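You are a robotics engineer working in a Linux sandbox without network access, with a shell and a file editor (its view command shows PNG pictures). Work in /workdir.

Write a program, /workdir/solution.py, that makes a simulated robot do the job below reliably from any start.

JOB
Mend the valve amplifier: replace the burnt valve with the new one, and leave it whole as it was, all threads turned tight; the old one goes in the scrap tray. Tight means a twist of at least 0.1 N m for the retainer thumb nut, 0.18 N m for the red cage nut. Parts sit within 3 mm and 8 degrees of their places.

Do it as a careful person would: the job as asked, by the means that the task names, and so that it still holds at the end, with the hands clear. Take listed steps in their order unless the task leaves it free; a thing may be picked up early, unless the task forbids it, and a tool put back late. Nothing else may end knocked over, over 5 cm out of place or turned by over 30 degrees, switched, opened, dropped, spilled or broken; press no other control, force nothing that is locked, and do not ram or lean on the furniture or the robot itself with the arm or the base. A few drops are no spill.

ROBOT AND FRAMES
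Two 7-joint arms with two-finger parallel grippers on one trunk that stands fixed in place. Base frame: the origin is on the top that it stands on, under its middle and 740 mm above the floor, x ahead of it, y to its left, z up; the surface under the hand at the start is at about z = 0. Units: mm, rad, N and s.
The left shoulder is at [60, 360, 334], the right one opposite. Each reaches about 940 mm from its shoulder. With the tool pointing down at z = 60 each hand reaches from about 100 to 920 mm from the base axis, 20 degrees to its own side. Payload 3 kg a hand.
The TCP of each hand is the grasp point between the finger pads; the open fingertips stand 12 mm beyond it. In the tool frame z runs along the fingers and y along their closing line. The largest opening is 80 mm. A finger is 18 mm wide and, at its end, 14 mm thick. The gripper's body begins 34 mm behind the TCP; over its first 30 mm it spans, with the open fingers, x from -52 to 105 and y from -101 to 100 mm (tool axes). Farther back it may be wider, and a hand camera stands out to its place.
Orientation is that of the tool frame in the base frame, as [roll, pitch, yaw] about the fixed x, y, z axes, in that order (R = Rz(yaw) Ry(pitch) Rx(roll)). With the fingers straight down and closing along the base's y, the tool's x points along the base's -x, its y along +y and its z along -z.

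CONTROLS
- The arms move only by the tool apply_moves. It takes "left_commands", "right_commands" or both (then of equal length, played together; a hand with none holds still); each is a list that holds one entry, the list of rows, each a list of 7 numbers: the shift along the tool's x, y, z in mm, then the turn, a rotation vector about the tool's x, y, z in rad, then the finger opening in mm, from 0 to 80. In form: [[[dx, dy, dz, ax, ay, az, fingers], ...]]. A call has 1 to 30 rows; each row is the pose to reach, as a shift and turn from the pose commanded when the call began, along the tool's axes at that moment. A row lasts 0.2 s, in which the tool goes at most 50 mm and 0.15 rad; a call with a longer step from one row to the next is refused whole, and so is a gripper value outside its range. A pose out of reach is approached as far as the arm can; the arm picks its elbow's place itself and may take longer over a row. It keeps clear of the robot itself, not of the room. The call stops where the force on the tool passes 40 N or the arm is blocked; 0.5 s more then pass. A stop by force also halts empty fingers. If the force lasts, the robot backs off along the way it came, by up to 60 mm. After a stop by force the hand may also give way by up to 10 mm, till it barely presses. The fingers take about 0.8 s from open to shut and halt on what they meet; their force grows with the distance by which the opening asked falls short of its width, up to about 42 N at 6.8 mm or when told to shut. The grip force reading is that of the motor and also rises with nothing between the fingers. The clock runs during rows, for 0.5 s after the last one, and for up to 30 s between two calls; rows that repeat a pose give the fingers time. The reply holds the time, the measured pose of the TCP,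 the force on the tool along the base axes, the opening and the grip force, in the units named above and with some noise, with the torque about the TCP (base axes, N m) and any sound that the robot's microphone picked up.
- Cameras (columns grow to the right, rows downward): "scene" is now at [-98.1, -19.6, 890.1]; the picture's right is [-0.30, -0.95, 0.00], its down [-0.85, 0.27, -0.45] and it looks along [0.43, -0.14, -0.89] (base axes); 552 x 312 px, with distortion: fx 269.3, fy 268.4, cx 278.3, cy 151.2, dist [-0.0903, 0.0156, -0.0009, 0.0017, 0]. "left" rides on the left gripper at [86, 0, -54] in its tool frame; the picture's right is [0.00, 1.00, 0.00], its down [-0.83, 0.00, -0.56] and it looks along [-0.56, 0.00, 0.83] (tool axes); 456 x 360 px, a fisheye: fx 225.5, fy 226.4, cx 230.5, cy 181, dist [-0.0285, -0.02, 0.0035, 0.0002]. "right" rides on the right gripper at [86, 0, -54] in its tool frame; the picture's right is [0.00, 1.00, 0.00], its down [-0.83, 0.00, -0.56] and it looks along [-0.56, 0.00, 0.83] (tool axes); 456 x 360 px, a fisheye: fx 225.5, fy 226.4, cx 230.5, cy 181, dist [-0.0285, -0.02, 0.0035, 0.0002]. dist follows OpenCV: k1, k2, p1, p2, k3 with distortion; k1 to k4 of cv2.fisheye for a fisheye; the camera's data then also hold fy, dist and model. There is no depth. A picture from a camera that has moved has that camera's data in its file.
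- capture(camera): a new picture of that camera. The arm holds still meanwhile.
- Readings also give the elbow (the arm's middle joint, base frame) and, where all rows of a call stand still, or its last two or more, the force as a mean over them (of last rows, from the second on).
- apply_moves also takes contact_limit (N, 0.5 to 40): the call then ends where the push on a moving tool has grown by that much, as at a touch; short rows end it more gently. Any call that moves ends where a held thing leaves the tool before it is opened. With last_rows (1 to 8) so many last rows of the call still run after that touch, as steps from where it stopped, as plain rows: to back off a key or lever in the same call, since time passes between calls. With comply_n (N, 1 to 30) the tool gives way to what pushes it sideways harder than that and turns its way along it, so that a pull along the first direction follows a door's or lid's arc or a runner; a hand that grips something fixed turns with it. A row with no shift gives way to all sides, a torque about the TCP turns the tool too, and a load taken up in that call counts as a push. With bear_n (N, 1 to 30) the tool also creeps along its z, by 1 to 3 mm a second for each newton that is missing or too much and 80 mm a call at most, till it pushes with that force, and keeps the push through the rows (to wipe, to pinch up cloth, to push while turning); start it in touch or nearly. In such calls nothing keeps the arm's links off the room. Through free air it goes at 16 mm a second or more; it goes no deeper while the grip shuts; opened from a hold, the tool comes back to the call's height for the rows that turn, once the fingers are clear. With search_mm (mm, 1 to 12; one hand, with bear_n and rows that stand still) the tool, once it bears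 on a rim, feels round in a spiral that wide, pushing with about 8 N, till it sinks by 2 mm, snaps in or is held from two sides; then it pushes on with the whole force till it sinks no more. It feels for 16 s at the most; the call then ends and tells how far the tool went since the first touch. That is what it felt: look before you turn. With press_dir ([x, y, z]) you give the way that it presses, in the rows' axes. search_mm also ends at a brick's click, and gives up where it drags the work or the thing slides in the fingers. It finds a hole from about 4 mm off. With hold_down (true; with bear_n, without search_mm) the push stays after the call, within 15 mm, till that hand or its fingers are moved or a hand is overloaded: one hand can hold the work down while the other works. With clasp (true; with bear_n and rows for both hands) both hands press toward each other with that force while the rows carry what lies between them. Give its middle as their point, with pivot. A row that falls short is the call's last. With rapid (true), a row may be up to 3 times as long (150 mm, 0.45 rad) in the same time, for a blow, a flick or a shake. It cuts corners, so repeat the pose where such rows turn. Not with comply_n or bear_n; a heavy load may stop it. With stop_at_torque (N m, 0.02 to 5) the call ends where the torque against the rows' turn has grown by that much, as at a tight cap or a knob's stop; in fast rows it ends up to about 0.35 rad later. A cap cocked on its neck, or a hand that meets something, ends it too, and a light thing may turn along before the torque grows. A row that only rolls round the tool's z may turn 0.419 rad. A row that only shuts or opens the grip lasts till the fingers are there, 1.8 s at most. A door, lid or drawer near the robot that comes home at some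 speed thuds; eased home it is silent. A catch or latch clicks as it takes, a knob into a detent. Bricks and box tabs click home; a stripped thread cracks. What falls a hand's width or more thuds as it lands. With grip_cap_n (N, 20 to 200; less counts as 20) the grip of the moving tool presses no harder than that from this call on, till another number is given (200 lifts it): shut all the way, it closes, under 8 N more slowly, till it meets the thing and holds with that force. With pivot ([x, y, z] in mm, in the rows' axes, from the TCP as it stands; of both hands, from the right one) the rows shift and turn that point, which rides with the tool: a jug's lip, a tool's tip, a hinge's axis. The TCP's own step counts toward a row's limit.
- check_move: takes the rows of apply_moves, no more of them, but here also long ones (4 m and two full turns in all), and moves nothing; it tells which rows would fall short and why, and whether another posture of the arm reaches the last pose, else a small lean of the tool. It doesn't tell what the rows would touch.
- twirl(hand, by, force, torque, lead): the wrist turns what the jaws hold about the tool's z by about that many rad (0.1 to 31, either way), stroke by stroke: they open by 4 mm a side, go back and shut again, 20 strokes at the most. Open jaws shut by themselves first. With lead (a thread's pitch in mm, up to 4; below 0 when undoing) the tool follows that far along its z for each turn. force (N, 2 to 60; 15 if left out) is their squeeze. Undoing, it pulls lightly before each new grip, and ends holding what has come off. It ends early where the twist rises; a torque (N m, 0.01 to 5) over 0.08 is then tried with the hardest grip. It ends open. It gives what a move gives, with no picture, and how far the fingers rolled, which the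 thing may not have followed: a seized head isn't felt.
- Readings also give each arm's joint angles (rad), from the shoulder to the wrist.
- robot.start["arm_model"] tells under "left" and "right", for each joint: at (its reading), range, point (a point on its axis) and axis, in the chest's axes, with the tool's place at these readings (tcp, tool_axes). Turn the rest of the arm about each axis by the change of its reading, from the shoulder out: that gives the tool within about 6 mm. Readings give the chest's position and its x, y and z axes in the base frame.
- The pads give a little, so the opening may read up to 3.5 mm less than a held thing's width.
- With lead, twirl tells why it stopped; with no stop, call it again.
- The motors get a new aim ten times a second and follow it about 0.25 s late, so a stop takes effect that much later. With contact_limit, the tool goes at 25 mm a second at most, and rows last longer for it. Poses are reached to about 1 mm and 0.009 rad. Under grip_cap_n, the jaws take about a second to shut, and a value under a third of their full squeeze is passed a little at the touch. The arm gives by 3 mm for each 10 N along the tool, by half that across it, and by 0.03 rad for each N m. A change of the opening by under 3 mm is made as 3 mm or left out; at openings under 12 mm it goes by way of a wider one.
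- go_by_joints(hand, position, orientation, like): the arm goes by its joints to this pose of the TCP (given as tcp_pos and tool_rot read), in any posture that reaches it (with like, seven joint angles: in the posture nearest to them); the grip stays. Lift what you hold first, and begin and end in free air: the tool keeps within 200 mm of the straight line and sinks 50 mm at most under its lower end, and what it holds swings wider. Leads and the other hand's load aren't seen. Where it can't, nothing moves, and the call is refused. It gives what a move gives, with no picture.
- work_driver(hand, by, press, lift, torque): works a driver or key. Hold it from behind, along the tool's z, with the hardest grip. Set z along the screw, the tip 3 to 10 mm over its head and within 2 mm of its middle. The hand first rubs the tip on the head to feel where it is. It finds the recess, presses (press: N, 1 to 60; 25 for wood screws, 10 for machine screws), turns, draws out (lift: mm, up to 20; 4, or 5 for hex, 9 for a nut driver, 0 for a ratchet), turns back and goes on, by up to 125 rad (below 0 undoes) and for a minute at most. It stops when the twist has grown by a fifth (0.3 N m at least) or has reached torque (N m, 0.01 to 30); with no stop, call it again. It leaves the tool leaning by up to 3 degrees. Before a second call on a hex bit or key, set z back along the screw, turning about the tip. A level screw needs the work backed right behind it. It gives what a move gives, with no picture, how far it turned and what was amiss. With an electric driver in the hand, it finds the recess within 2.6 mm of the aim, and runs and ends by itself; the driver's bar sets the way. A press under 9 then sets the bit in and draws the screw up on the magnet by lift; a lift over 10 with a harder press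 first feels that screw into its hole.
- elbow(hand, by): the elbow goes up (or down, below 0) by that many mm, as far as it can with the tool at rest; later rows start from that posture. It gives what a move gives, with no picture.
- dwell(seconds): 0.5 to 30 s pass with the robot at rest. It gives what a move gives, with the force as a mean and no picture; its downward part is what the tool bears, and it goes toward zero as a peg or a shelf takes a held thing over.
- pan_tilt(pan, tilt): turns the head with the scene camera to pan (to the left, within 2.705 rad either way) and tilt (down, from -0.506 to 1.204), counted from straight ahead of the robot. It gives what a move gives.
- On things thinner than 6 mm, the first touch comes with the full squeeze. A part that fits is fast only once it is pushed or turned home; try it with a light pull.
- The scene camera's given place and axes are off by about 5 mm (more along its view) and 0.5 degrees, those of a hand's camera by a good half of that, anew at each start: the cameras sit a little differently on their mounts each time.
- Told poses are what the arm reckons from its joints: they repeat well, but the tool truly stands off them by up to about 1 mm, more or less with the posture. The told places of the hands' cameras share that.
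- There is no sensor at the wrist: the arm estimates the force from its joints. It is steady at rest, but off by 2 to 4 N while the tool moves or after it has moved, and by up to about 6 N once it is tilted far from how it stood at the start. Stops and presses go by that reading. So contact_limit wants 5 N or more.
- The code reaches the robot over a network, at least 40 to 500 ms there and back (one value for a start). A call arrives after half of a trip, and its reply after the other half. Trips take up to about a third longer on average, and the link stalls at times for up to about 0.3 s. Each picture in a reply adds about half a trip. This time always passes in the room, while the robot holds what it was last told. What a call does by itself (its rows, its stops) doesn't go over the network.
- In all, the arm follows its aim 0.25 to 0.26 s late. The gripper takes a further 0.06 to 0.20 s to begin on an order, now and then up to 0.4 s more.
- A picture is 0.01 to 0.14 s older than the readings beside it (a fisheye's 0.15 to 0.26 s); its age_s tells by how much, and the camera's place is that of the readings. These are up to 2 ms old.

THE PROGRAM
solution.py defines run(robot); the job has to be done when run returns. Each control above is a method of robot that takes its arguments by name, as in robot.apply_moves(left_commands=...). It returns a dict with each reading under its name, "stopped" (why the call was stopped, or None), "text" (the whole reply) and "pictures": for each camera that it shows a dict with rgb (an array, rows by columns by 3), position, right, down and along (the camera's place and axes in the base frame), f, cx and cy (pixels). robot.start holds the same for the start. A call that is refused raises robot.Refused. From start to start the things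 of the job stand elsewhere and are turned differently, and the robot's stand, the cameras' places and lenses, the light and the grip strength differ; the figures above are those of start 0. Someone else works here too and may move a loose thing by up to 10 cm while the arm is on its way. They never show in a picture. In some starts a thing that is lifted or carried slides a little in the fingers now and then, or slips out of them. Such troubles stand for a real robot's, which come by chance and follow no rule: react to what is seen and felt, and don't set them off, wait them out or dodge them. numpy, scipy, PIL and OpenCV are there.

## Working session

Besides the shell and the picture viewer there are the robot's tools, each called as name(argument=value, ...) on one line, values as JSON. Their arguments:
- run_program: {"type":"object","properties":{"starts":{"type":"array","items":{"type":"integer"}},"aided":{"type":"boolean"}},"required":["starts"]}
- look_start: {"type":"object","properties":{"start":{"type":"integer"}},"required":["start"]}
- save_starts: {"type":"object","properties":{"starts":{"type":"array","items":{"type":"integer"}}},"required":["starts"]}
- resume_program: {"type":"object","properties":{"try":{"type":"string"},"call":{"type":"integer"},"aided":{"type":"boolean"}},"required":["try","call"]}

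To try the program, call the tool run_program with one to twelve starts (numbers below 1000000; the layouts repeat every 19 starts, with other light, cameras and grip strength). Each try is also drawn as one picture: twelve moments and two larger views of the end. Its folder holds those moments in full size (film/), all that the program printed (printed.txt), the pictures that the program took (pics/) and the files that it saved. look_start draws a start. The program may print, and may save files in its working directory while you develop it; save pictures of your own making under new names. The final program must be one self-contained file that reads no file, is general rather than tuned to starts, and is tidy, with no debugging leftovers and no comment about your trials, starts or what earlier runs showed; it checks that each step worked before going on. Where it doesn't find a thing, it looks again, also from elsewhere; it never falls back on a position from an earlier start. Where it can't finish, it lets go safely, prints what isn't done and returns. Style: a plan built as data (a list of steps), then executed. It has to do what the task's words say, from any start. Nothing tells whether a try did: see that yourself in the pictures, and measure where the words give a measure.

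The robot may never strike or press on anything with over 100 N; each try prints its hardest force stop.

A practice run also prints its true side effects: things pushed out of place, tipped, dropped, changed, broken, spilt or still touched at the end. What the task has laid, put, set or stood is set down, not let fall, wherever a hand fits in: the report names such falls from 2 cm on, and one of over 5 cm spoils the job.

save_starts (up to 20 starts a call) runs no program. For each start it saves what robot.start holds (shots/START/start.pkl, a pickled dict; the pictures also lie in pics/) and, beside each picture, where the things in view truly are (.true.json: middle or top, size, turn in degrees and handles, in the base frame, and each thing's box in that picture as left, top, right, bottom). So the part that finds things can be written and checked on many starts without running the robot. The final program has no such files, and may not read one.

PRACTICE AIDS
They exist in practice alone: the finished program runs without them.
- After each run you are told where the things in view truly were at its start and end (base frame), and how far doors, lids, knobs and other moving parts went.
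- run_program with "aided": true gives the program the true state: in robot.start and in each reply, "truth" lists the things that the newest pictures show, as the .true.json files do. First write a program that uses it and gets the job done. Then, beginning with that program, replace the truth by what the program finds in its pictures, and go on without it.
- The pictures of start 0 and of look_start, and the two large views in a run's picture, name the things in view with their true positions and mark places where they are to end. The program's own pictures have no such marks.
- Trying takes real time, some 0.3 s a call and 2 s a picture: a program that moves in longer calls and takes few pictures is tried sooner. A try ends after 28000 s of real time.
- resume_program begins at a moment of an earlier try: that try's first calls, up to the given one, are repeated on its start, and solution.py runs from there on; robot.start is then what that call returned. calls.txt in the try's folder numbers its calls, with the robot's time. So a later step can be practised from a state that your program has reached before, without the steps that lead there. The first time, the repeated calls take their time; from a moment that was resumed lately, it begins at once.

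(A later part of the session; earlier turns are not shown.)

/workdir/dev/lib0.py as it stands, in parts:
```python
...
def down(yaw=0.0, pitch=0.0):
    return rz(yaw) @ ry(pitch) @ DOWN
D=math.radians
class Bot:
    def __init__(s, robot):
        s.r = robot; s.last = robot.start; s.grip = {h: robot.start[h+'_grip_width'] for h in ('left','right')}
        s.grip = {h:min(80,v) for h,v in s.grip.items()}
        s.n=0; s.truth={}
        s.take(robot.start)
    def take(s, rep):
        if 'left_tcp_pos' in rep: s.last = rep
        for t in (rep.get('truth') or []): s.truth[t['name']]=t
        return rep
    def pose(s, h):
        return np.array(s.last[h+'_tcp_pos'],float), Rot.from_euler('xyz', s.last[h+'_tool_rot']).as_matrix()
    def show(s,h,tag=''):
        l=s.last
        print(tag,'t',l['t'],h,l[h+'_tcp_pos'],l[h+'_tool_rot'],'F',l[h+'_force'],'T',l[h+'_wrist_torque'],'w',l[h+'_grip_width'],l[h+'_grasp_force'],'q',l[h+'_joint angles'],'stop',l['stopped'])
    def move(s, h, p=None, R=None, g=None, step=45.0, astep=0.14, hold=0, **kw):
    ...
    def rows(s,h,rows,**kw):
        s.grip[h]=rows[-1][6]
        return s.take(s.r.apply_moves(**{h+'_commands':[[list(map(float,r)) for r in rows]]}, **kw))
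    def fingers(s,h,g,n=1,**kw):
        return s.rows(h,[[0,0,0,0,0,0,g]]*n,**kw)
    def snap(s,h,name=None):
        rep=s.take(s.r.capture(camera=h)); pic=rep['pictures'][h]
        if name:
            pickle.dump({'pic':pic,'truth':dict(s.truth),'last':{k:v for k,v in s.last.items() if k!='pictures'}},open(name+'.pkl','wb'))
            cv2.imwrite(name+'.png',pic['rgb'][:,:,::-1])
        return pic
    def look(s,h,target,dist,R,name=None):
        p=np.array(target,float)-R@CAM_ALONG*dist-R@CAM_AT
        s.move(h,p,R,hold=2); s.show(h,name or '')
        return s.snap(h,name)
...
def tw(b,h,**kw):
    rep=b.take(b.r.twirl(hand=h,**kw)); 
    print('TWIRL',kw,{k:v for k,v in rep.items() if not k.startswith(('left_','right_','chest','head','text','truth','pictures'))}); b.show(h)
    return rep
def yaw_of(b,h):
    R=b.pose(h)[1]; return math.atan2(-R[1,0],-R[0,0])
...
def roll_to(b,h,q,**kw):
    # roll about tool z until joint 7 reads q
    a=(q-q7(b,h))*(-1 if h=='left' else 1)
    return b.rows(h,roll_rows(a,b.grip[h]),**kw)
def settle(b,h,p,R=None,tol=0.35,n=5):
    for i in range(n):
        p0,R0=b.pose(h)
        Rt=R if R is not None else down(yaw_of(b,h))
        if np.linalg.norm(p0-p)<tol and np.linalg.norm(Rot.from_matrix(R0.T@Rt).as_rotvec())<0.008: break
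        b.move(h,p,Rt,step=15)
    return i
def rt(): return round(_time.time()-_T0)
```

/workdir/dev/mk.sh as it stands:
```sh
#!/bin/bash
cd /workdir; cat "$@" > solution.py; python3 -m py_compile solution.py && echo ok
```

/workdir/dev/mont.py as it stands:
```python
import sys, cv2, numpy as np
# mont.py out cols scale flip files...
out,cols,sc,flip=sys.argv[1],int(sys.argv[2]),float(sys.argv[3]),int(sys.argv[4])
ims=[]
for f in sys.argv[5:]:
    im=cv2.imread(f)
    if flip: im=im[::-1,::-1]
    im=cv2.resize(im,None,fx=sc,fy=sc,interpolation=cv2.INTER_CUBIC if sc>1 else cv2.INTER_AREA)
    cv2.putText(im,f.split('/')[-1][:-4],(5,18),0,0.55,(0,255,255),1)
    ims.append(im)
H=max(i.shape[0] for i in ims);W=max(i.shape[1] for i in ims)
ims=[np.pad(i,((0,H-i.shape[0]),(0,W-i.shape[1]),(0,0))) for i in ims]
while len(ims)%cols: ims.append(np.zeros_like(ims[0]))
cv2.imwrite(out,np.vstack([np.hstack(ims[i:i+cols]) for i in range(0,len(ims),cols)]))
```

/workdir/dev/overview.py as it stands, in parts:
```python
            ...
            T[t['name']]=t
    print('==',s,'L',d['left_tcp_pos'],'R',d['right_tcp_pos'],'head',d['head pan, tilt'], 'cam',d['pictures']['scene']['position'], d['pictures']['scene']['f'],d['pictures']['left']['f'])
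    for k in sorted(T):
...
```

```bash
cd /workdir; cut -c1-260 runs/006_start0/printed.txt | sed 's/ q \[.*, \(.*\)\] stop/ q7 \1 stop/'; grep -A1 TWIRL runs/006_start2/printed.txt; R=runs/006_start0; python3 dev/mont.py dev/m1.png 2 2 1 $R/i{0,1,2,3}.png
```

```text
wall 1798132825.6886153
 t 9.4 left [303.0, -88.6, 229.7] [-3.14, -0.002, -1.351] F [2.0, 2.8, 0.9] T [-0.09, 0.25, 0.02] w 38.5 0.1 q7 -3.405 stop None
4
 t 16.0 left [303.6, -88.3, 175.4] [3.137, 0.003, -1.344] F [1.2, 3.5, -0.8] T [-0.11, 0.13, 0.09] w 38.5 0.2 q7 -3.351 stop None
shut t 17.6 left [304.1, -88.3, 175.4] [3.137, 0.002, -1.344] F [0.7, 3.6, -1.3] T [-0.13, 0.07, 0.12] w 26.6 26.7 q7 -3.351 stop None
turned t 21.1 left [303.5, -87.9, 176.1] [3.133, 0.0, -2.422] F [-2.1, 1.6, 1.6] T [0.17, 0.06, -0.02] w 26.2 25.9 q7 1.791 stop None
back t 25.8 left [304.2, -87.9, 175.6] [3.14, 0.003, -1.334] F [-0.9, 3.4, 0.4] T [-0.08, 0.0, 0.03] w 38.1 0.0 q7 -3.342 stop None
1 rt 44
shut t 28.5 left [304.1, -88.4, 176.7] [3.138, 0.003, -1.328] F [-0.2, 2.4, 0.9] T [0.01, 0.05, -0.07] w 26.6 27.5 q7 -3.339 stop None
turned t 31.9 left [303.5, -88.0, 177.4] [3.138, -0.002, -2.419] F [0.9, 3.0, 1.5] T [-0.03, 0.17, 0.0] w 26.6 27.7 q7 1.787 stop None
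back t 36.7 left [304.1, -87.7, 176.8] [-3.14, -0.003, -1.333] F [0.0, 3.4, 1.1] T [-0.27, -0.09, 0.0] w 37.4 0.1 q7 -3.33 stop None
0 rt 69
shut t 38.5 left [304.0, -87.8, 176.8] [-3.14, -0.002, -1.325] F [0.9, 3.5, 0.9] T [-0.31, 0.03, -0.01] w 26.9 27.5 q7 -3.32 stop None
turned t 41.9 left [303.9, -87.7, 177.4] [-3.138, 0.001, -2.429] F [1.8, 7.8, 3.5] T [-0.15, 0.06, 0.06] w 26.9 28.1 q7 1.796 stop None
back t 47.0 left [303.3, -88.2, 176.3] [3.142, -0.003, -1.361] F [-0.2, 2.3, -1.2] T [-0.05, 0.03, 0.04] w 38.1 0.2 q7 -3.356 stop None
1 rt 92
shut t 49.7 left [303.9, -87.7, 177.9] [3.138, 0.003, -1.352] F [-3.9, 5.0, 0.7] T [-0.03, -0.08, 0.1] w 25.5 28.0 q7 -3.356 stop None
turned t 53.2 left [303.9, -87.9, 178.7] [-3.141, 0.0, -2.429] F [-4.2, 3.4, 1.3] T [-0.03, -0.05, -0.08] w 25.5 27.3 q7 1.803 stop None
back t 58.3 left [304.5, -88.1, 177.9] [3.138, 0.005, -1.358] F [-1.5, 1.8, 0.2] T [-0.18, -0.23, 0.1] w 37.4 0.2 q7 -3.332 stop None
1 rt 119
shut t 60.9 left [303.6, -88.1, 179.1] [-3.136, 0.002, -1.349] F [-1.0, 2.4, 0.5] T [-0.19, -0.09, 0.06] w 26.9 27.3 q7 -3.316 stop None
turned t 64.4 left [303.5, -87.7, 179.7] [3.14, 0.002, -2.459] F [-5.2, 3.4, 4.6] T [0.13, 0.05, -0.1] w 26.9 27.6 q7 1.789 stop None
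back t 69.5 left [303.6, -87.7, 178.5] [-3.138, -0.003, -1.383] F [0.0, 0.8, -1.3] T [0.05, -0.13, 0.07] w 38.1 0.1 q7 -3.33 stop None
1 rt 141
shut t 72.1 left [304.0, -88.0, 180.8] [3.136, 0.0, -1.375] F [0.5, 0.1, 0.2] T [0.18, 0.05, 0.01] w 26.9 26.9 q7 -3.334 stop None
turned t 75.7 left [303.5, -87.8, 181.7] [3.138, 0.0, -2.471] F [-4.1, 3.1, 4.8] T [0.05, -0.08, -0.07] w 26.6 26.7 q7 1.782 stop None
back t 81.1 left [304.3, -88.8, 180.2] [3.138, 0.001, -1.388] F [1.6, 1.5, -0.1] T [0.04, 0.15, 0.02] w 37.8 0.0 q7 -3.327 stop None
4 rt 171
{'name': 'red cage nut', 'centre': [304.0, -88.0, 175.0], 'size': [28.0, 28.0, 17.0], 'yaw': -107.0, 'tilt': 0, 'foot_top_z': [166.0, 183.0]}
TWIRL {'by': -12, 'force': 25, 'lead': -1.0} {'stopped': 'it has come off its thread and is still held', 't': 110.6, 'fingers rolled': -8.203, 'strokes': 3}
 t 110.6 left [304.5, -87.5, 185.7] [3.138, -0.002, -2.601] F [-2.4, 0.8, -2.1] T [0.06, -0.21, -0.18] w 25.9 23.2 q7 1.655 stop it has come off its thread and is still held
rt 224
{'name': 'red cage nut', 'centre': [304.0, -88.0, 176.0], 'size': [28.0, 28.0, 17.0], 'yaw': 7.0, 'tilt': 0, 'foot_top_z': [167.0, 184.0]}
 t 118.6 left [429.9, 330.0, 25.1] [3.137, -0.005, 3.142] F [-1.3, 1.3, 1.4] T [0.07, -0.18, 0.04] w 37.8 0.0 q7 -0.106 stop None
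touch t 120.3 left [430.6, 329.6, 12.1] [3.138, -0.003, -3.14] F [0.3, 2.2, -0.3] T [-0.04, 0.09, 0.09] w 37.8 0.0 q7 -0.119 stop stopped in row 1 (left hand): the force on the tool changed by as much as was asked; th
{'name': 'red cage nut', 'centre': [304.0, -88.0, 176.0], 'size': [28.0, 28.0, 17.0], 'yaw': 7.0, 'tilt': 0, 'foot_top_z': [167.0, 184.0]}
 t 135.7 left [303.7, -87.8, 149.4] [3.14, 0.0, 1.569] F [0.3, 1.8, 0.8] T [0.01, 0.05, 0.11] w 79.8 0.0 q7 -0.464 stop None
shut t 138.1 left [303.7, -87.8, 149.4] [3.141, 0.002, 1.569] F [0.5, 0.0, 0.3] T [0.07, -0.01, 0.08] w 53.9 41.8 q7 -0.468 stop None
lift t 140.6 left [303.6, -87.8, 169.8] [3.141, 0.0, 1.569] F [0.5, 2.7, -4.6] T [-0.08, 0.11, -0.09] w 53.9 41.4 q7 -0.475 stop None
[0.73, 2.49, -4.5]
lift t 143.8 left [304.3, -87.8, 299.9] [3.141, 0.002, 1.569] F [1.2, 1.8, -2.4] T [0.01, 0.19, -0.03] w 53.9 41.8 q7 -0.513 stop None
{'name': 'valve cage', 'centre': [304.0, -87.0, 257.0], 'size': [224.0, 54.0, 109.0], 'yaw': -90.0, 'tilt': 0, 'foot_top_z': [202.0, 312.0]}
 t 148.2 left [329.3, 419.2, 299.8] [-3.142, 0.004, 1.567] F [0.3, 2.6, -2.3] T [-0.14, -0.17, 0.05] w 53.9 42.4 q7 -1.361 stop None
rt 296
i0 t 152.7 right [345.5, -152.2, 177.4] [3.133, -0.592, -3.134] F [-0.3, -0.7, -1.2] T [-0.04, 0.2, -0.06] w 80.1 0.1 q7 0.304 stop None
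i1 t 155.4 right [300.6, -152.9, 198.5] [3.139, 0.003, 3.134] F [0.9, 0.9, 0.1] T [-0.12, 0.13, -0.08] w 80.1 0.0 q7 0.473 stop None
i2 t 157.5 right [266.1, -88.2, 228.3] [-3.14, -0.005, -3.136] F [1.9, -0.2, 0.0] T [-0.13, 0.18, -0.1] w 80.1 0.0 q7 0.628 stop None
i3 t 160.3 right [300.8, -155.4, 198.4] [-3.136, 0.003, -2.449] F [0.7, 0.2, 0.7] T [-0.06, 0.22, -0.13] w 80.1 0.1 q7 -0.147 stop None
{'valve cage': {'name': 'valve cage', 'centre': [330.0, 421.0, 258.0], 'size': [224.0, 54.0, 109.0], 'yaw': -90.0, 'tilt': 0, 'foot_top_z': [202.0, 313.0]}, 'new valve': {'name': 'new valve', 'centre': [383.0, -320.0, 15.0], 'size': [32.0, 32.0, 85.0], 'yaw': 
rt 334
TWIRL {'by': -12, 'force': 25, 'lead': -1.0} {'stopped': 'it has come off its thread and is still held', 't': 101.3, 'fingers rolled': -8.203, 'strokes': 3}
 t 101.3 left [304.6, 12.6, 186.5] [3.138, 0.003, -2.37] F [0.7, 1.2, -2.6] T [-0.14, 0.02, -0.06] w 27.5 21.3 q [0.396, -0.134, 0.576, 2.63, 0.119, 0.632, 1.644] stop it has come off its thread and is still held
```

View /workdir/dev/m1.png

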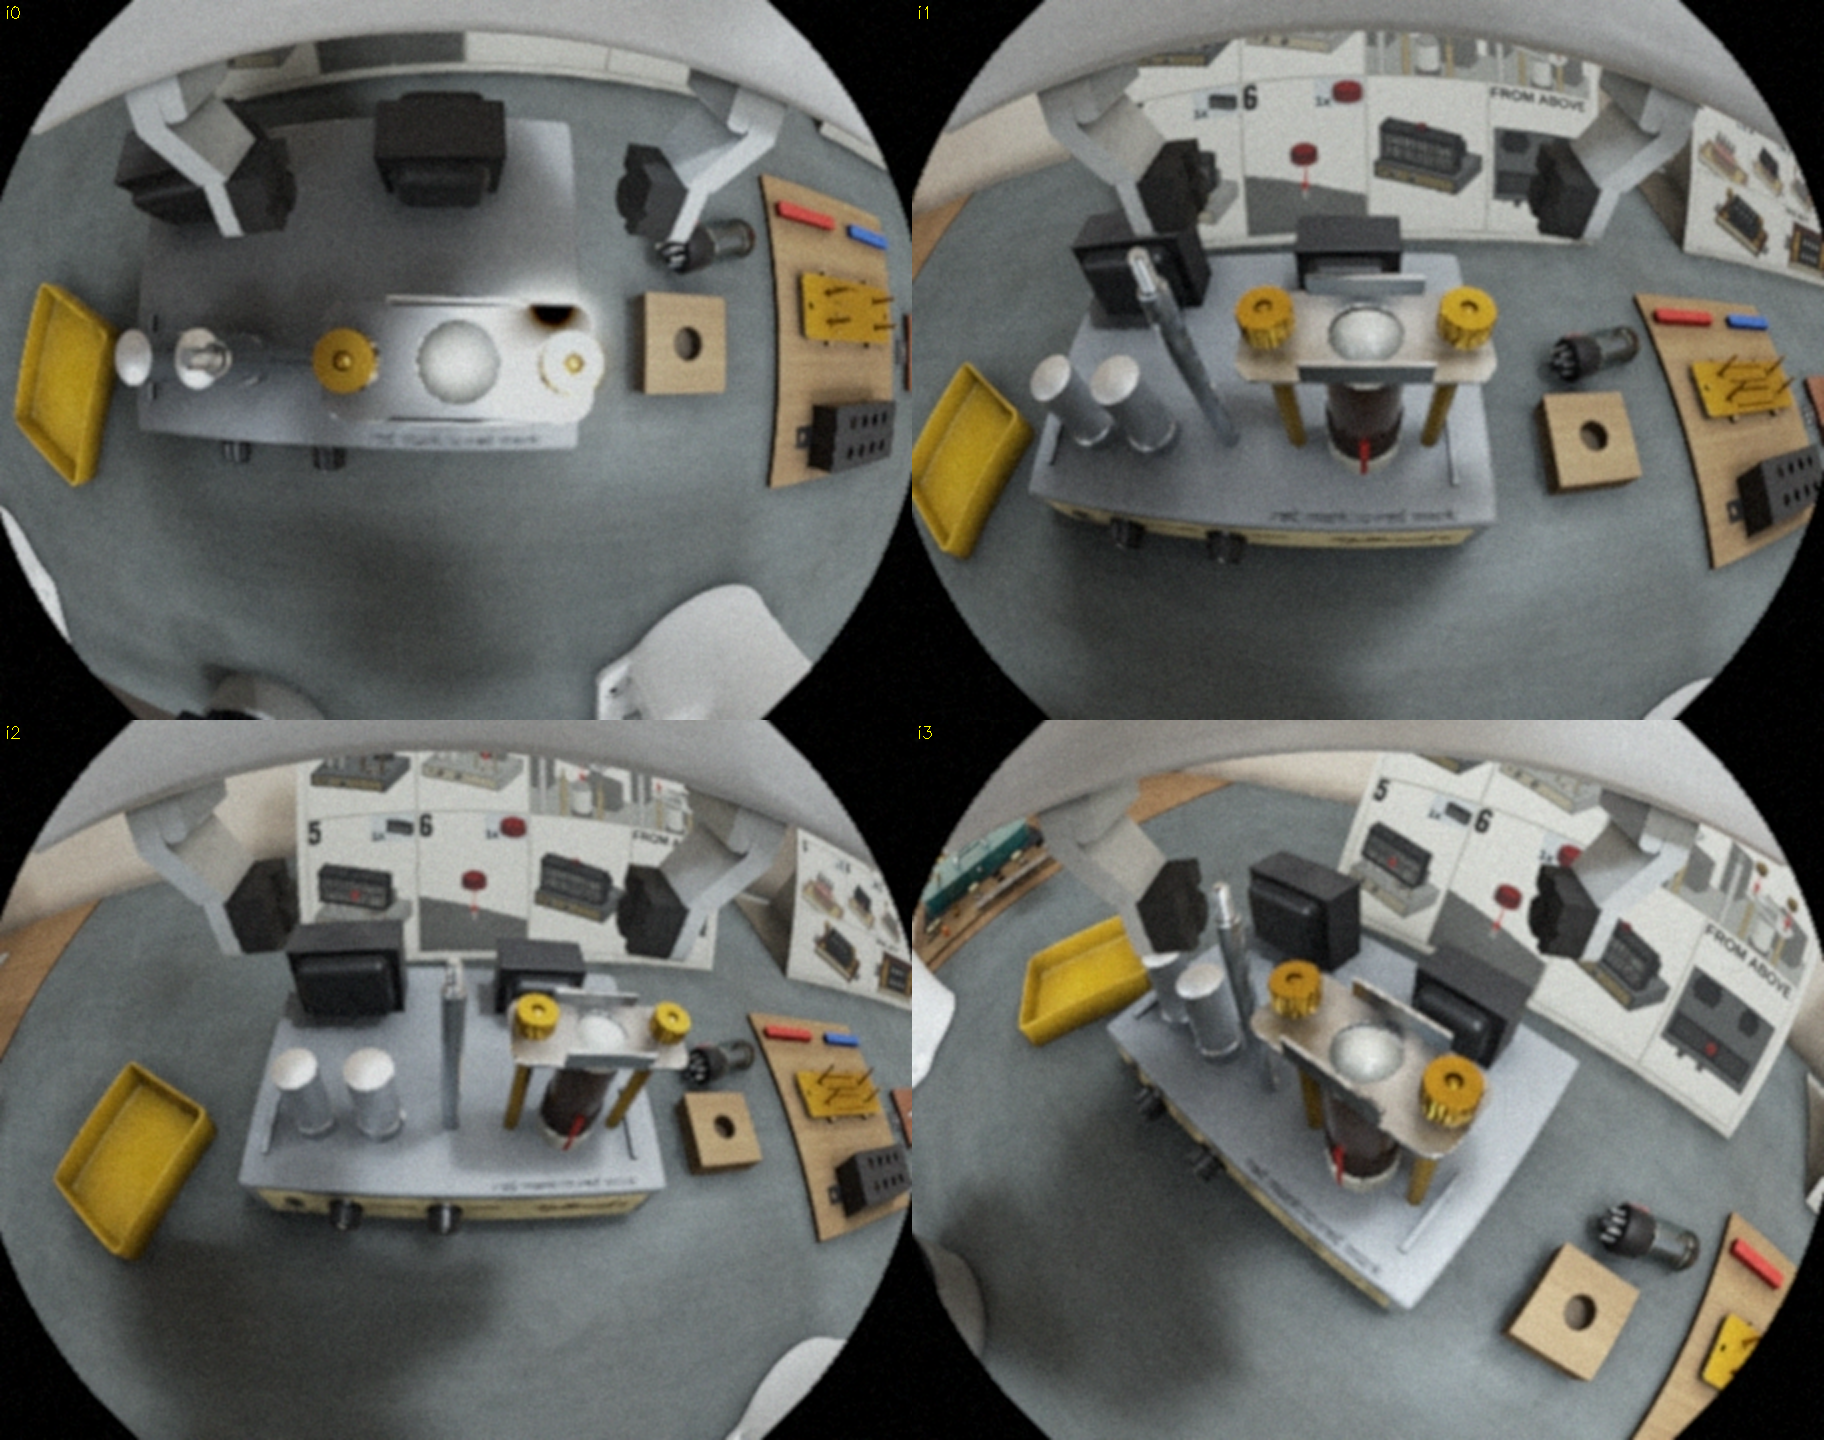

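```bash
cd /workdir; cat > dev/cam.py <<'E'
import numpy as np, cv2, pickle, math
from scipy.spatial.transform import Rotation as Rot
class View:
    def __init__(s,pic):
        s.rgb=pic['rgb']; s.p=np.array(pic['position'],float)
        R=np.array([pic['right'],pic['down'],pic['along']],float).T
        u,_,vt=np.linalg.svd(R); s.R=u@vt
        s.f=np.array([pic['f'],pic['fy']]); s.c=np.array([pic['cx'],pic['cy']]); s.k=np.array(pic['dist'],float); s.fish=pic['model']=='fisheye'
    def project(s,P):
        P=np.asarray(P,float); q=(P-s.p)@s.R
        if s.fish:
            r=np.hypot(q[...,0],q[...,1])+1e-9; th=np.arctan2(r,q[...,2]); t2=th*th; k=s.k
            return q[...,:2]*(th*(1+t2*(k[0]+t2*(k[1]+t2*(k[2]+t2*k[3]))))/r)[...,None]*s.f+s.c
        x=q[...,0]/q[...,2]; y=q[...,1]/q[...,2]; r2=x*x+y*y; k1,k2,p1,p2,k3=s.k
        g=1+r2*(k1+r2*(k2+r2*k3))
        return np.stack([x*g+2*p1*x*y+p2*(r2+2*x*x), y*g+p1*(r2+2*y*y)+2*p2*x*y],-1)*s.f+s.c
    def ray(s,uv):
        m=(np.asarray(uv,float)-s.c)/s.f
        if s.fish:
            td=np.linalg.norm(m,axis=-1)+1e-12; th=td.copy(); k=s.k
            for _ in range(12):
                t2=th*th; th=td/(1+t2*(k[0]+t2*(k[1]+t2*(k[2]+t2*k[3]))))
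            d=np.concatenate([m*(np.sin(th)/td)[...,None],np.cos(th)[...,None]],-1)
        else:
            K=np.eye(3); n=cv2.undistortPoints(m.reshape(-1,1,2),K,s.k).reshape(m.shape)
            d=np.concatenate([n,np.ones(n.shape[:-1]+(1,))],-1); d/=np.linalg.norm(d,axis=-1,keepdims=True)
        return d@s.R.T
    def at(s,uv,z):
        d=s.ray(uv); return s.p+d*((z-s.p[2])/d[...,2])[...,None]
    def plane(s,o,u,v,nu,nv,res):
        a=(np.arange(nu)-(nu-1)/2)*res; b=(np.arange(nv)-(nv-1)/2)*res
        P=np.asarray(o,float)+a[None,:,None]*np.asarray(u,float)+b[:,None,None]*np.asarray(v,float)
        uv=s.project(P).astype(np.float32)
        return cv2.remap(s.rgb,uv[...,0],uv[...,1],cv2.INTER_CUBIC)
def load(f):
    d=pickle.load(open(f,'rb')); v=View(d['pic']); v.d=d; return v
def tool(v,h):
    l=v.d['last']; return np.array(l[h+'_tcp_pos']),Rot.from_euler('xyz',l[h+'_tool_rot']).as_matrix()
def gridded(im,res,cu=0,cv=0,step=10,su=1,sv=1):
    im=np.ascontiguousarray(im[:,:,::-1]); H,W=im.shape[:2]; ov=im.copy()
    for k in range(-100,100):
        u=int(round((k*step-cu)*su/res+(W-1)/2)); w=int(round((k*step-cv)*sv/res+(H-1)/2))
        if 0<=u<W: cv2.line(ov,(u,0),(u,H),(0,255,0),1); cv2.putText(im,str(k*step),(u+1,10),0,0.35,(0,255,255),1);cv2.putText(ov,str(k*step),(u+1,10),0,0.35,(0,255,255),1)
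        if 0<=w<H: cv2.line(ov,(0,w),(W,w),(0,255,0),1); cv2.putText(im,str(k*step),(0,w-1),0,0.35,(0,255,255),1);cv2.putText(ov,str(k*step),(0,w-1),0,0.35,(0,255,255),1)
    return cv2.addWeighted(im,0.75,ov,0.25,0)
E
cat > dev/t1.py <<'E'
import sys; sys.path.insert(0,'dev')
from cam import *
v=load('runs/006_start0/i1.pkl'); p,R=tool(v,'right')
print('cam in tool',R.T@(v.p-p), R.T@v.R)
a=gridded(v.plane(p+R@[9,50,-12],R[:,1],R[:,2],600,600,0.125),0.125,50,-12)
v=load('runs/006_start0/n1.pkl'); p,R=tool(v,'left'); print(v.d['last']['left_grip_width'])
b=gridded(v.plane(p+R@[9,20,-12],R[:,1],R[:,2],600,600,0.125),0.125,20,-12)
v=load('runs/006_start0/i1.pkl')
c=gridded(v.plane([304,-153,136],[0,-1,0],[-1,0,0],1200,500,0.125),0.125,0,0)
cv2.imwrite('dev/m1.png',np.vstack([np.hstack([a,b]),c]))
E
python3 dev/t1.py
```

```text
cam in tool [ 84.83652696  -0.40522531 -54.05598473] [[-1.15158515e-03 -8.26098176e-01 -5.63525045e-01]
 [ 9.99996873e-01  2.99558469e-04 -2.48266916e-03]
 [ 2.21973716e-03 -5.63526142e-01  8.26095248e-01]]
37.8
```

View /workdir/dev/m1.png

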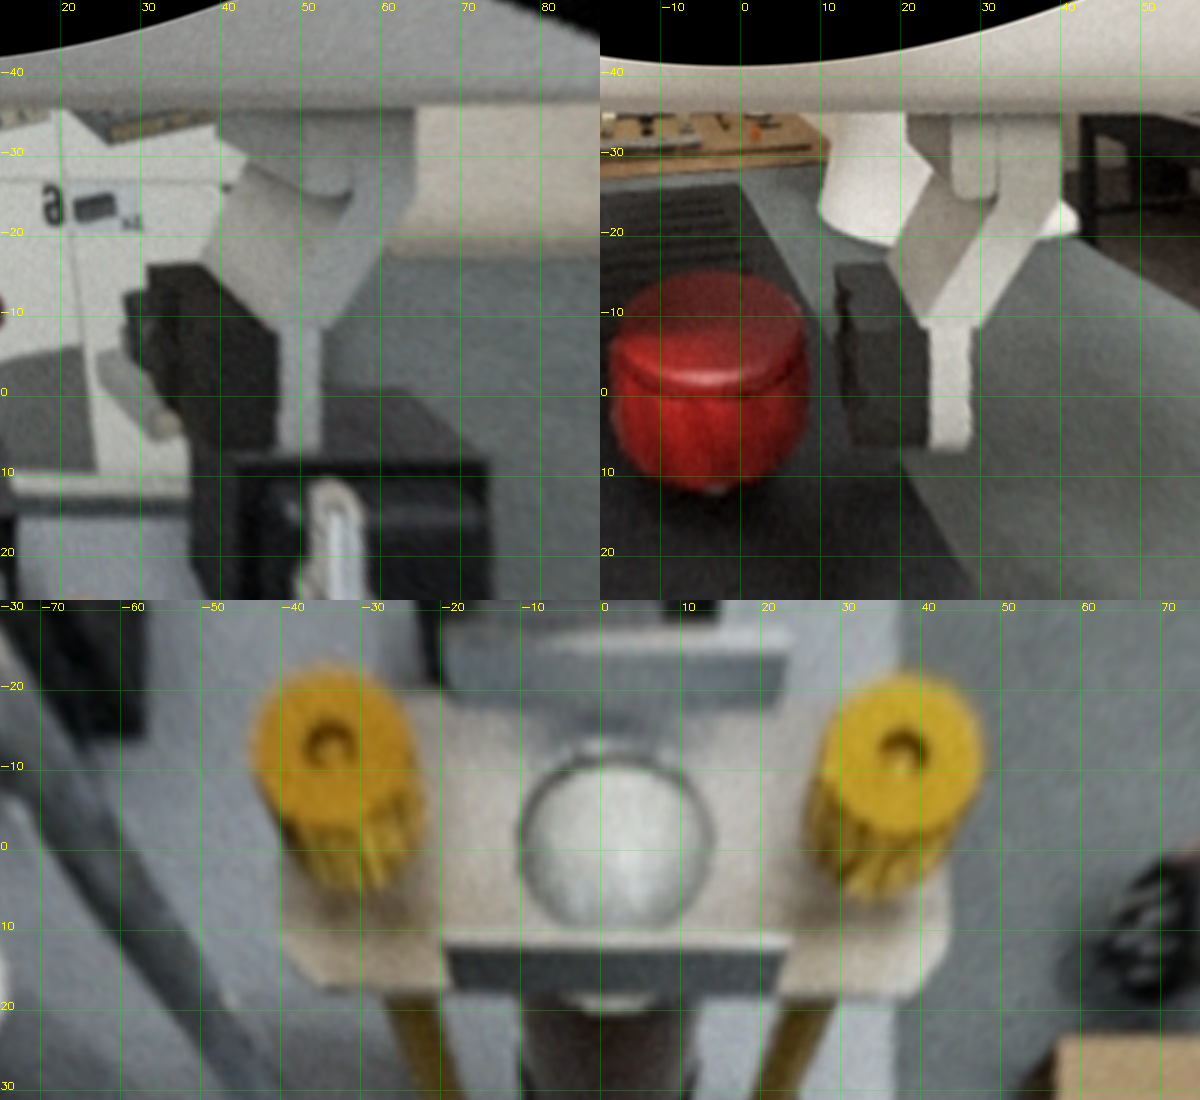

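```bash
cd /workdir; python3 - <<'E'
import re
s=open('dev/lib0.py').read()
s=s.replace("""        for t in (rep.get('truth') or []): s.truth[t['name']]=t
""","""        k=0
        for t in (rep.get('truth') or []):
            nm=t['name']
            if nm=='retainer thumb nut': nm+=str(k); k+=1
            s.truth[nm]=t
""")
s=s.replace("""        print(tag,'t',l['t'],h,l[h+'_tcp_pos'],l[h+'_tool_rot'],'F',l[h+'_force'],'T',l[h+'_wrist_torque'],'w',l[h+'_grip_width'],l[h+'_grasp_force'],'q',l[h+'_joint angles'],'stop',l['stopped'])""",
"""        print(tag,'t',l['t'],h[0],l[h+'_tcp_pos'],'yaw %.1f'%math.degrees(yaw_of(s,h)),'F',l[h+'_force'],'Tz',l[h+'_wrist_torque'][2],'w',l[h+'_grip_width'],l[h+'_grasp_force'],'q7',l[h+'_joint angles'][6],l['stopped'] or '',{k:v for k,v in l.items() if not k.startswith(('left','right','chest','head','text','truth','pictures','stopped','arm_')) and k!='t'} or '')
    def tell(s,*names):
        for k,t in s.truth.items():
            if any(n in k for n in names): print('   TRUE',k,t['centre'],t.get('yaw'),t.get('tilt'))""")
s=s.replace("s.grip = {h:min(80,v) for h,v in s.grip.items()}","s.grip = {h:(0 if robot.start[h+'_grasp_force']>5 else min(80,v)) for h,v in s.grip.items()}")
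s=s.replace("; b.show(h)\n    return rep","; b.show(h)\n    b.grip[h]=0 if rep[h+'_grasp_force']>5 else rep[h+'_grip_width']\n    return rep")
open('dev/lib0.py','w').write(s)
E
cat > dev/e5.py <<'E'
def run(robot):
    b=Bot(robot); h='left'
    N=np.array([304,-88,0.])
    b.move(h,[400,400,120],down(D(-90)),step=30)
    b.move(h,[400,400,94],step=5,hold=2); b.show(h,'cage down')
    b.fingers(h,80); b.move(h,[400,400,250],step=30)
    # fingertip by touch on the table
    b.move(h,[400,270,250],down(),g=20); b.move(h,[400,270,20],hold=2); b.show(h)
    for z in (14,11,9,7):
        p,R=b.pose(h); b.rows(h,[[0,0,3 if z>10 else 2,0,0,0,20]]*3); b.show(h,'table')
    b.move(h,[400,270,300],g=80)
    # the left hand seen by the right camera
    b.move(h,[350,100,300],down(0),hold=2); b.show(h)
    Rr=down(D(90),D(-45))
    b.move('right',[400,-200,330],down(D(90)))
    b.look('right',[340,100,350],260,Rr,'h0')
    b.move(h,[350,100,300],down(D(90)),hold=2); b.snap('right','h1')
    b.move(h,[350,100,300],down(D(0)),hold=2)
    b.move('right',[400,-200,330],down(D(90)))
    b.move('right',[400,-450,400],down())
    # outer thumb nut
    P=N+[0,-96,0]
    b.move(h,P+[0,0,250],down(D(90)),g=27)
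    b.move(h,P+[0,0,170],down(D(90)),step=30); settle(b,h,P+[0,0,170]); b.show(h); b.snap(h,'t0')
    b.move(h,P+[0,0,160],down(D(50)),step=30); settle(b,h,P+[0,0,160]); b.show(h)
    for k in range(5):
        b.rows(h,[[0,0,2,0,0,0,27]]*3); b.show(h,'flange')
        if b.last[h+'_force'][2]>6: break
    b.snap(h,'t1')
    b.move(h,P+[0,0,162],step=30); b.show(h)
    b.tell('nut')
E
dev/mk.sh dev/lib0.py dev/e5.py; tail -1 runs/006_start0/calls.txt
```

```text
ok
79 162.6 s apply_moves
```

resume_program(try="006_start0", call=79, aided=true)

```text
start 0: the program ran to its end; ended at 225 s after 34 calls; force stops 1, the hardest at 40 N; side effects: none; picture: runs/007_start0/film.png
truly, at the start (base frame, mm): valve cage middle [304.0, -88.0, 107.0], turned -90.0 degrees; new valve middle [383.0, -320.0, 15.0], turned -158.0 degrees; red cage nut middle [304.0, -88.0, 170.0], turned -90.0 degrees; burnt valve middle [304.0, -153.0, 96.0], turned -90.0 degrees; scrap top [283.0, 161.0, 4.0], turned -114.0 degrees; leaflet middle [599.0, -154.0, 133.0], turned -87.0 degrees; valve amplifier middle [349.0, -90.0, 87.0], turned -90.0 degrees; red bar magnet middle [421.0, -433.0, 13.0], turned -90.0 degrees; valve holding block middle [316.0, -295.0, 11.0], turned -90.0 degrees; brass base plate middle [348.0, -485.0, 31.0], turned -90.0 degrees
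truly, at the end (base frame, mm): valve retainer middle [304.0, -153.0, 139.0], turned -90.0 degrees; valve cage middle [400.0, 407.0, 55.0], turned -90.0 degrees; new valve middle [383.0, -320.0, 15.0], turned -158.0 degrees; retainer thumb nut middle [304.0, -184.0, 142.0], turned -90.0 degrees; red cage nut middle [401.0, 406.0, 118.0], turned 7.0 degrees; burnt valve middle [304.0, -153.0, 96.0], turned -90.0 degrees; scrap top [283.0, 161.0, 4.0], turned -114.0 degrees; valve amplifier middle [348.0, -90.0, 87.0], turned -90.0 degrees; valve amplifier tone knob middle [253.0, -85.0, 32.0], turned to 0.0 degrees (shut 0.0, open 300.0); valve holding block middle [316.0, -295.0, 11.0], turned -90.0 degrees; valve amplifier volume knob middle [253.0, -28.0, 32.0], turned to 0.0 degrees (shut 0.0, open 300.0); leaflet middle [599.0, -154.0, 133.0], turned -87.0 degrees; red bar magnet middle [421.0, -433.0, 13.0], turned -90.0 degrees; pickup cover middle [248.0, -485.0, 25.0], turned -90.0 degrees; brass base plate middle [348.0, -485.0, 31.0], turned -90.0 degrees; cover board middle [331.0, -485.0, 8.0], turned -90.0 degrees
truly, parts that move: valve amplifier tone knob turns from 0 (shut) to 300 (open) degrees: 0 at the start, 0 to 0 on the way, 0 at the end; valve amplifier volume knob turns from 0 (shut) to 300 (open) degrees: 0 at the start, 0 to 0 on the way, 0 at the end
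cage down t 167.3 l [401.3, 400.0, 97.7] yaw -89.8 F [-3.1, 2.0, 16.7] Tz -0.07 w 53.9 42.3 q7 -1.583  
 t 176.3 l [402.1, 269.8, 120.5] yaw 0.2 F [-2.9, 1.5, 5.1] Tz 0.23 w 20.3 0.0 q7 0.307 stopped in row 5 (left hand): the force on the tool passed its limit at 40 N (the readings are from after the stop); the commanded pose is now the measured one {'stops so far': '1, the hardest at 40 N'}
table t 177.7 l [402.8, 269.5, 120.3] yaw 0.2 F [-4.4, 0.6, 12.2] Tz 0.26 w 20.3 0.1 q7 0.318  {'stops so far': '1, the hardest at 40 N'}
table t 179.2 l [402.5, 269.8, 119.5] yaw 0.3 F [-6.1, -0.9, 19.2] Tz 0.32 w 20.3 0.0 q7 0.328  {'stops so far': '1, the hardest at 40 N'}
table t 180.6 l [403.7, 269.4, 119.7] yaw 0.4 F [-7.4, -1.8, 22.7] Tz 0.28 w 20.3 0.1 q7 0.335  {'stops so far': '1, the hardest at 40 N'}
table t 182.0 l [403.5, 269.4, 119.4] yaw 0.4 F [-8.5, -2.1, 28.4] Tz 0.25 w 20.3 0.0 q7 0.346  {'stops so far': '1, the hardest at 40 N'}
 t 186.2 l [351.2, 99.7, 300.6] yaw 0.3 F [-2.0, 4.1, 0.5] Tz 0.12 w 79.8 0.0 q7 0.679  {'stops so far': '1, the hardest at 40 N'}
h0 t 191.9 r [340.5, -56.5, 420.7] yaw 89.9 F [2.1, -0.7, -1.3] Tz 0.04 w 80.1 0.0 q7 -1.309  {'stops so far': '1, the hardest at 40 N'}
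 t 215.7 l [303.9, -183.8, 169.8] yaw 87.1 F [-0.6, 2.4, -1.0] Tz 0.1 w 27.3 0.0 q7 2.068  {'stops so far': '1, the hardest at 40 N'}
 t 219.1 l [303.8, -184.2, 160.1] yaw 50.1 F [0.4, 0.2, 1.0] Tz 0.14 w 27.3 0.1 q7 1.457  {'stops so far': '1, the hardest at 40 N'}
flange t 220.6 l [304.4, -183.2, 158.2] yaw 50.1 F [0.8, 0.7, 1.1] Tz 0.16 w 27.3 0.0 q7 1.454  {'stops so far': '1, the hardest at 40 N'}
flange t 222.0 l [304.2, -183.2, 156.7] yaw 50.1 F [-0.8, 0.7, 2.9] Tz 0.26 w 27.3 0.3 q7 1.454  {'stops so far': '1, the hardest at 40 N'}
flange t 223.4 l [304.3, -183.2, 156.3] yaw 50.2 F [-1.6, 1.4, 8.2] Tz 0.26 w 27.6 0.2 q7 1.454  {'stops so far': '1, the hardest at 40 N'}
 t 224.9 l [304.0, -184.1, 159.3] yaw 50.1 F [0.7, 1.3, -1.3] Tz 0.11 w 27.3 0.1 q7 1.457  {'stops so far': '1, the hardest at 40 N'}
   TRUE red cage nut [401.0, 406.0, 118.0] 7.0 0
   TRUE retainer thumb nut0 [304.0, -184.0, 142.0] -90.0 0
   TRUE retainer thumb nut1 [304.0, -184.0, 142.0] -90.0 0
```

```bash
cd /workdir; R=runs/007_start0; python3 dev/mont.py dev/m1.png 2 1.7 1 $R/h{0,1}.png $R/t{0,1}.png
```

```text
(no output)
```

View /workdir/dev/m1.png

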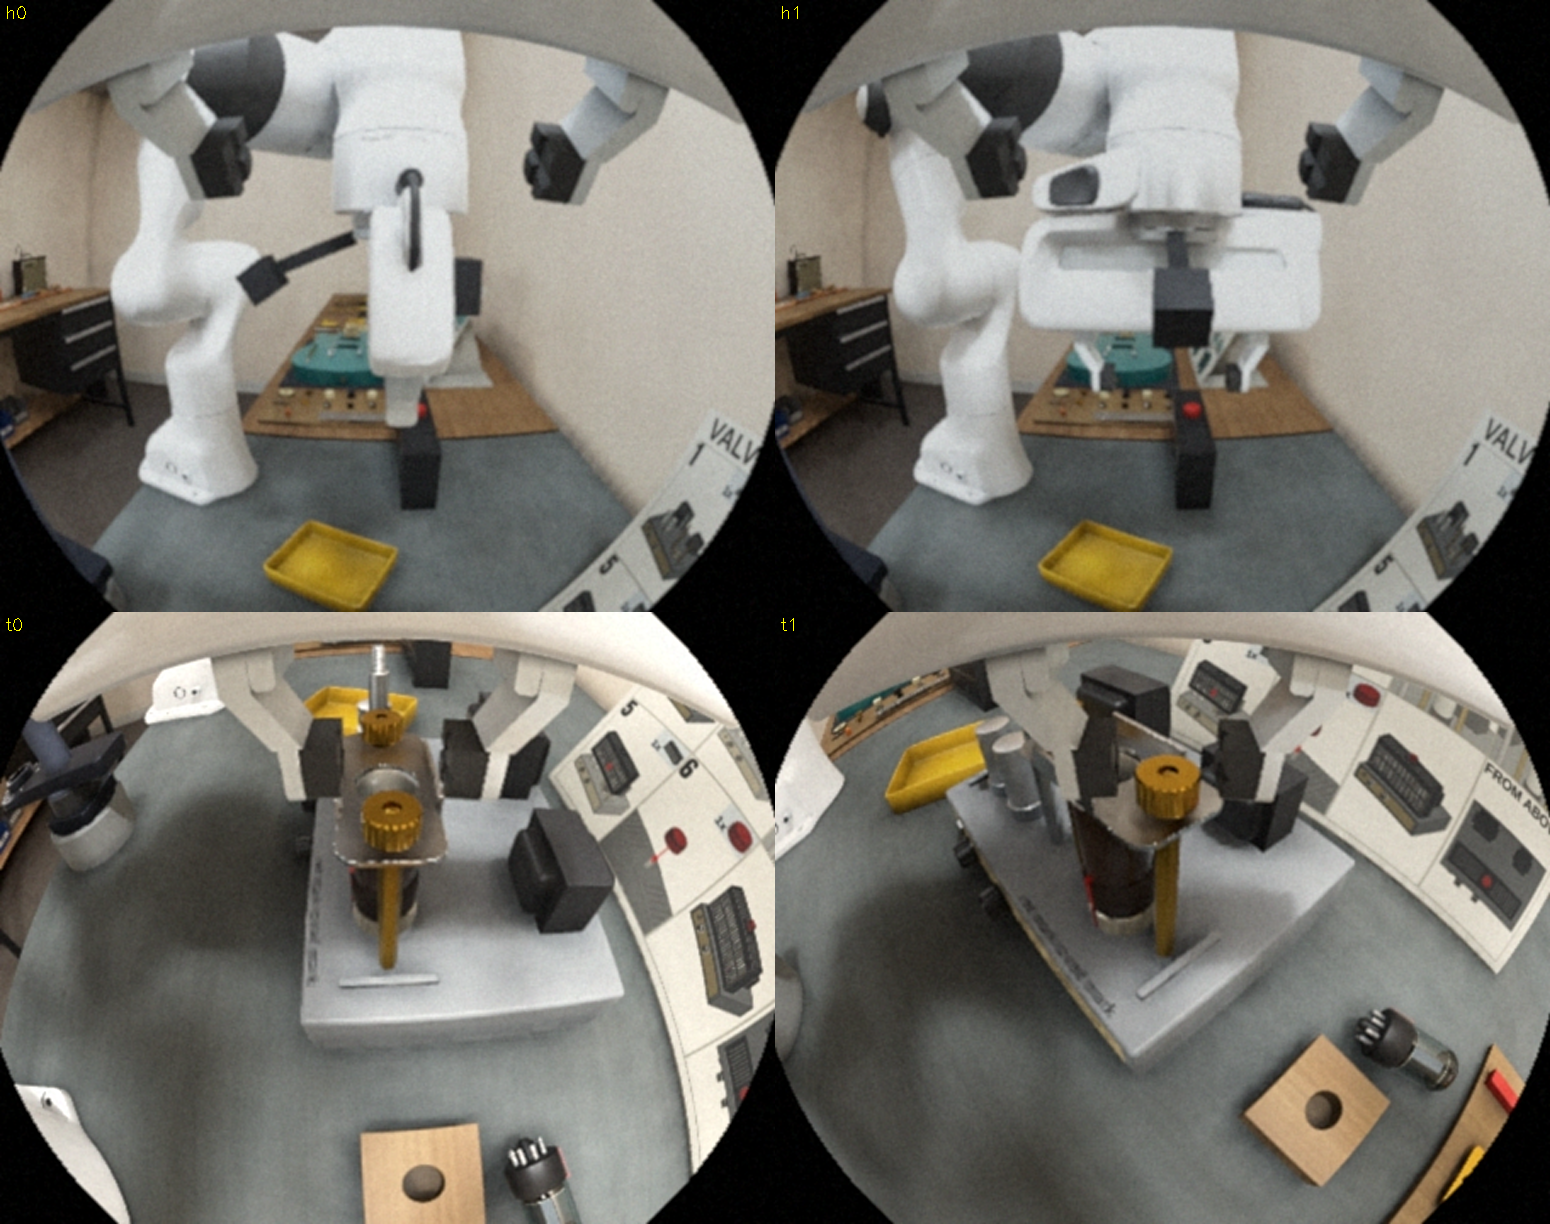

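```bash
cd /workdir; cat > dev/t1.py <<'E'
import sys; sys.path.insert(0,'dev')
from cam import *
v=load('runs/007_start0/h0.pkl'); p,R=tool(v,'left')
a=gridded(v.plane(p+R@[20,0,-90],R[:,0],R[:,2],600,640,0.4),0.4,20,-90,step=20)
v=load('runs/007_start0/h1.pkl'); p,R=tool(v,'left')
b=gridded(v.plane(p+R@[20,0,-90],R[:,1],R[:,2],600,640,0.4),0.4,0,-90,step=20)
cv2.imwrite('dev/m1.png',np.hstack([a,b]))
E
python3 dev/t1.py
cat > dev/e6.py <<'E'
def run(robot):
    b=Bot(robot); h='left'
    N=np.array([304,-88,0.])
    P=N+[0,-96,157.6]
    b.move(h,P+[0,0,12],down(yaw_of(b,h)))
    roll_to(b,h,-3.4); b.show(h)
    settle(b,h,P+[0,0,3]); settle(b,h,P); b.show(h)
    for k in range(7):
        b.fingers(h,0,grip_cap_n=40); b.show(h,'shut')
        roll_to(b,h,1.85); b.show(h,'turned')
        if k>=2:
            p,R=b.pose(h)
            b.rows(h,[[0,0,-1.5,0,0,0,0],[0,0,-3,0,0,0,0],[0,0,-3,0,0,0,0]]); b.show(h,'pull')
            if b.last[h+'_force'][2]>-3.5: 
                print('free'); break
            b.rows(h,[[0,0,3,0,0,0,0]]); 
        b.fingers(h,26); 
        roll_to(b,h,-3.4); b.show(h,'back')
        P[2]+=0.55
        print(settle(b,h,P,tol=0.6),'rt',rt())
        b.snap(h,f'o{k}'); b.tell('nut0','nut1')
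    b.snap(h,'oe'); b.tell('nut0','nut1')
E
dev/mk.sh dev/lib0.py dev/e6.py; tail -1 runs/007_start0/calls.txt
```

```text
ok
113 224.9 s apply_moves
```

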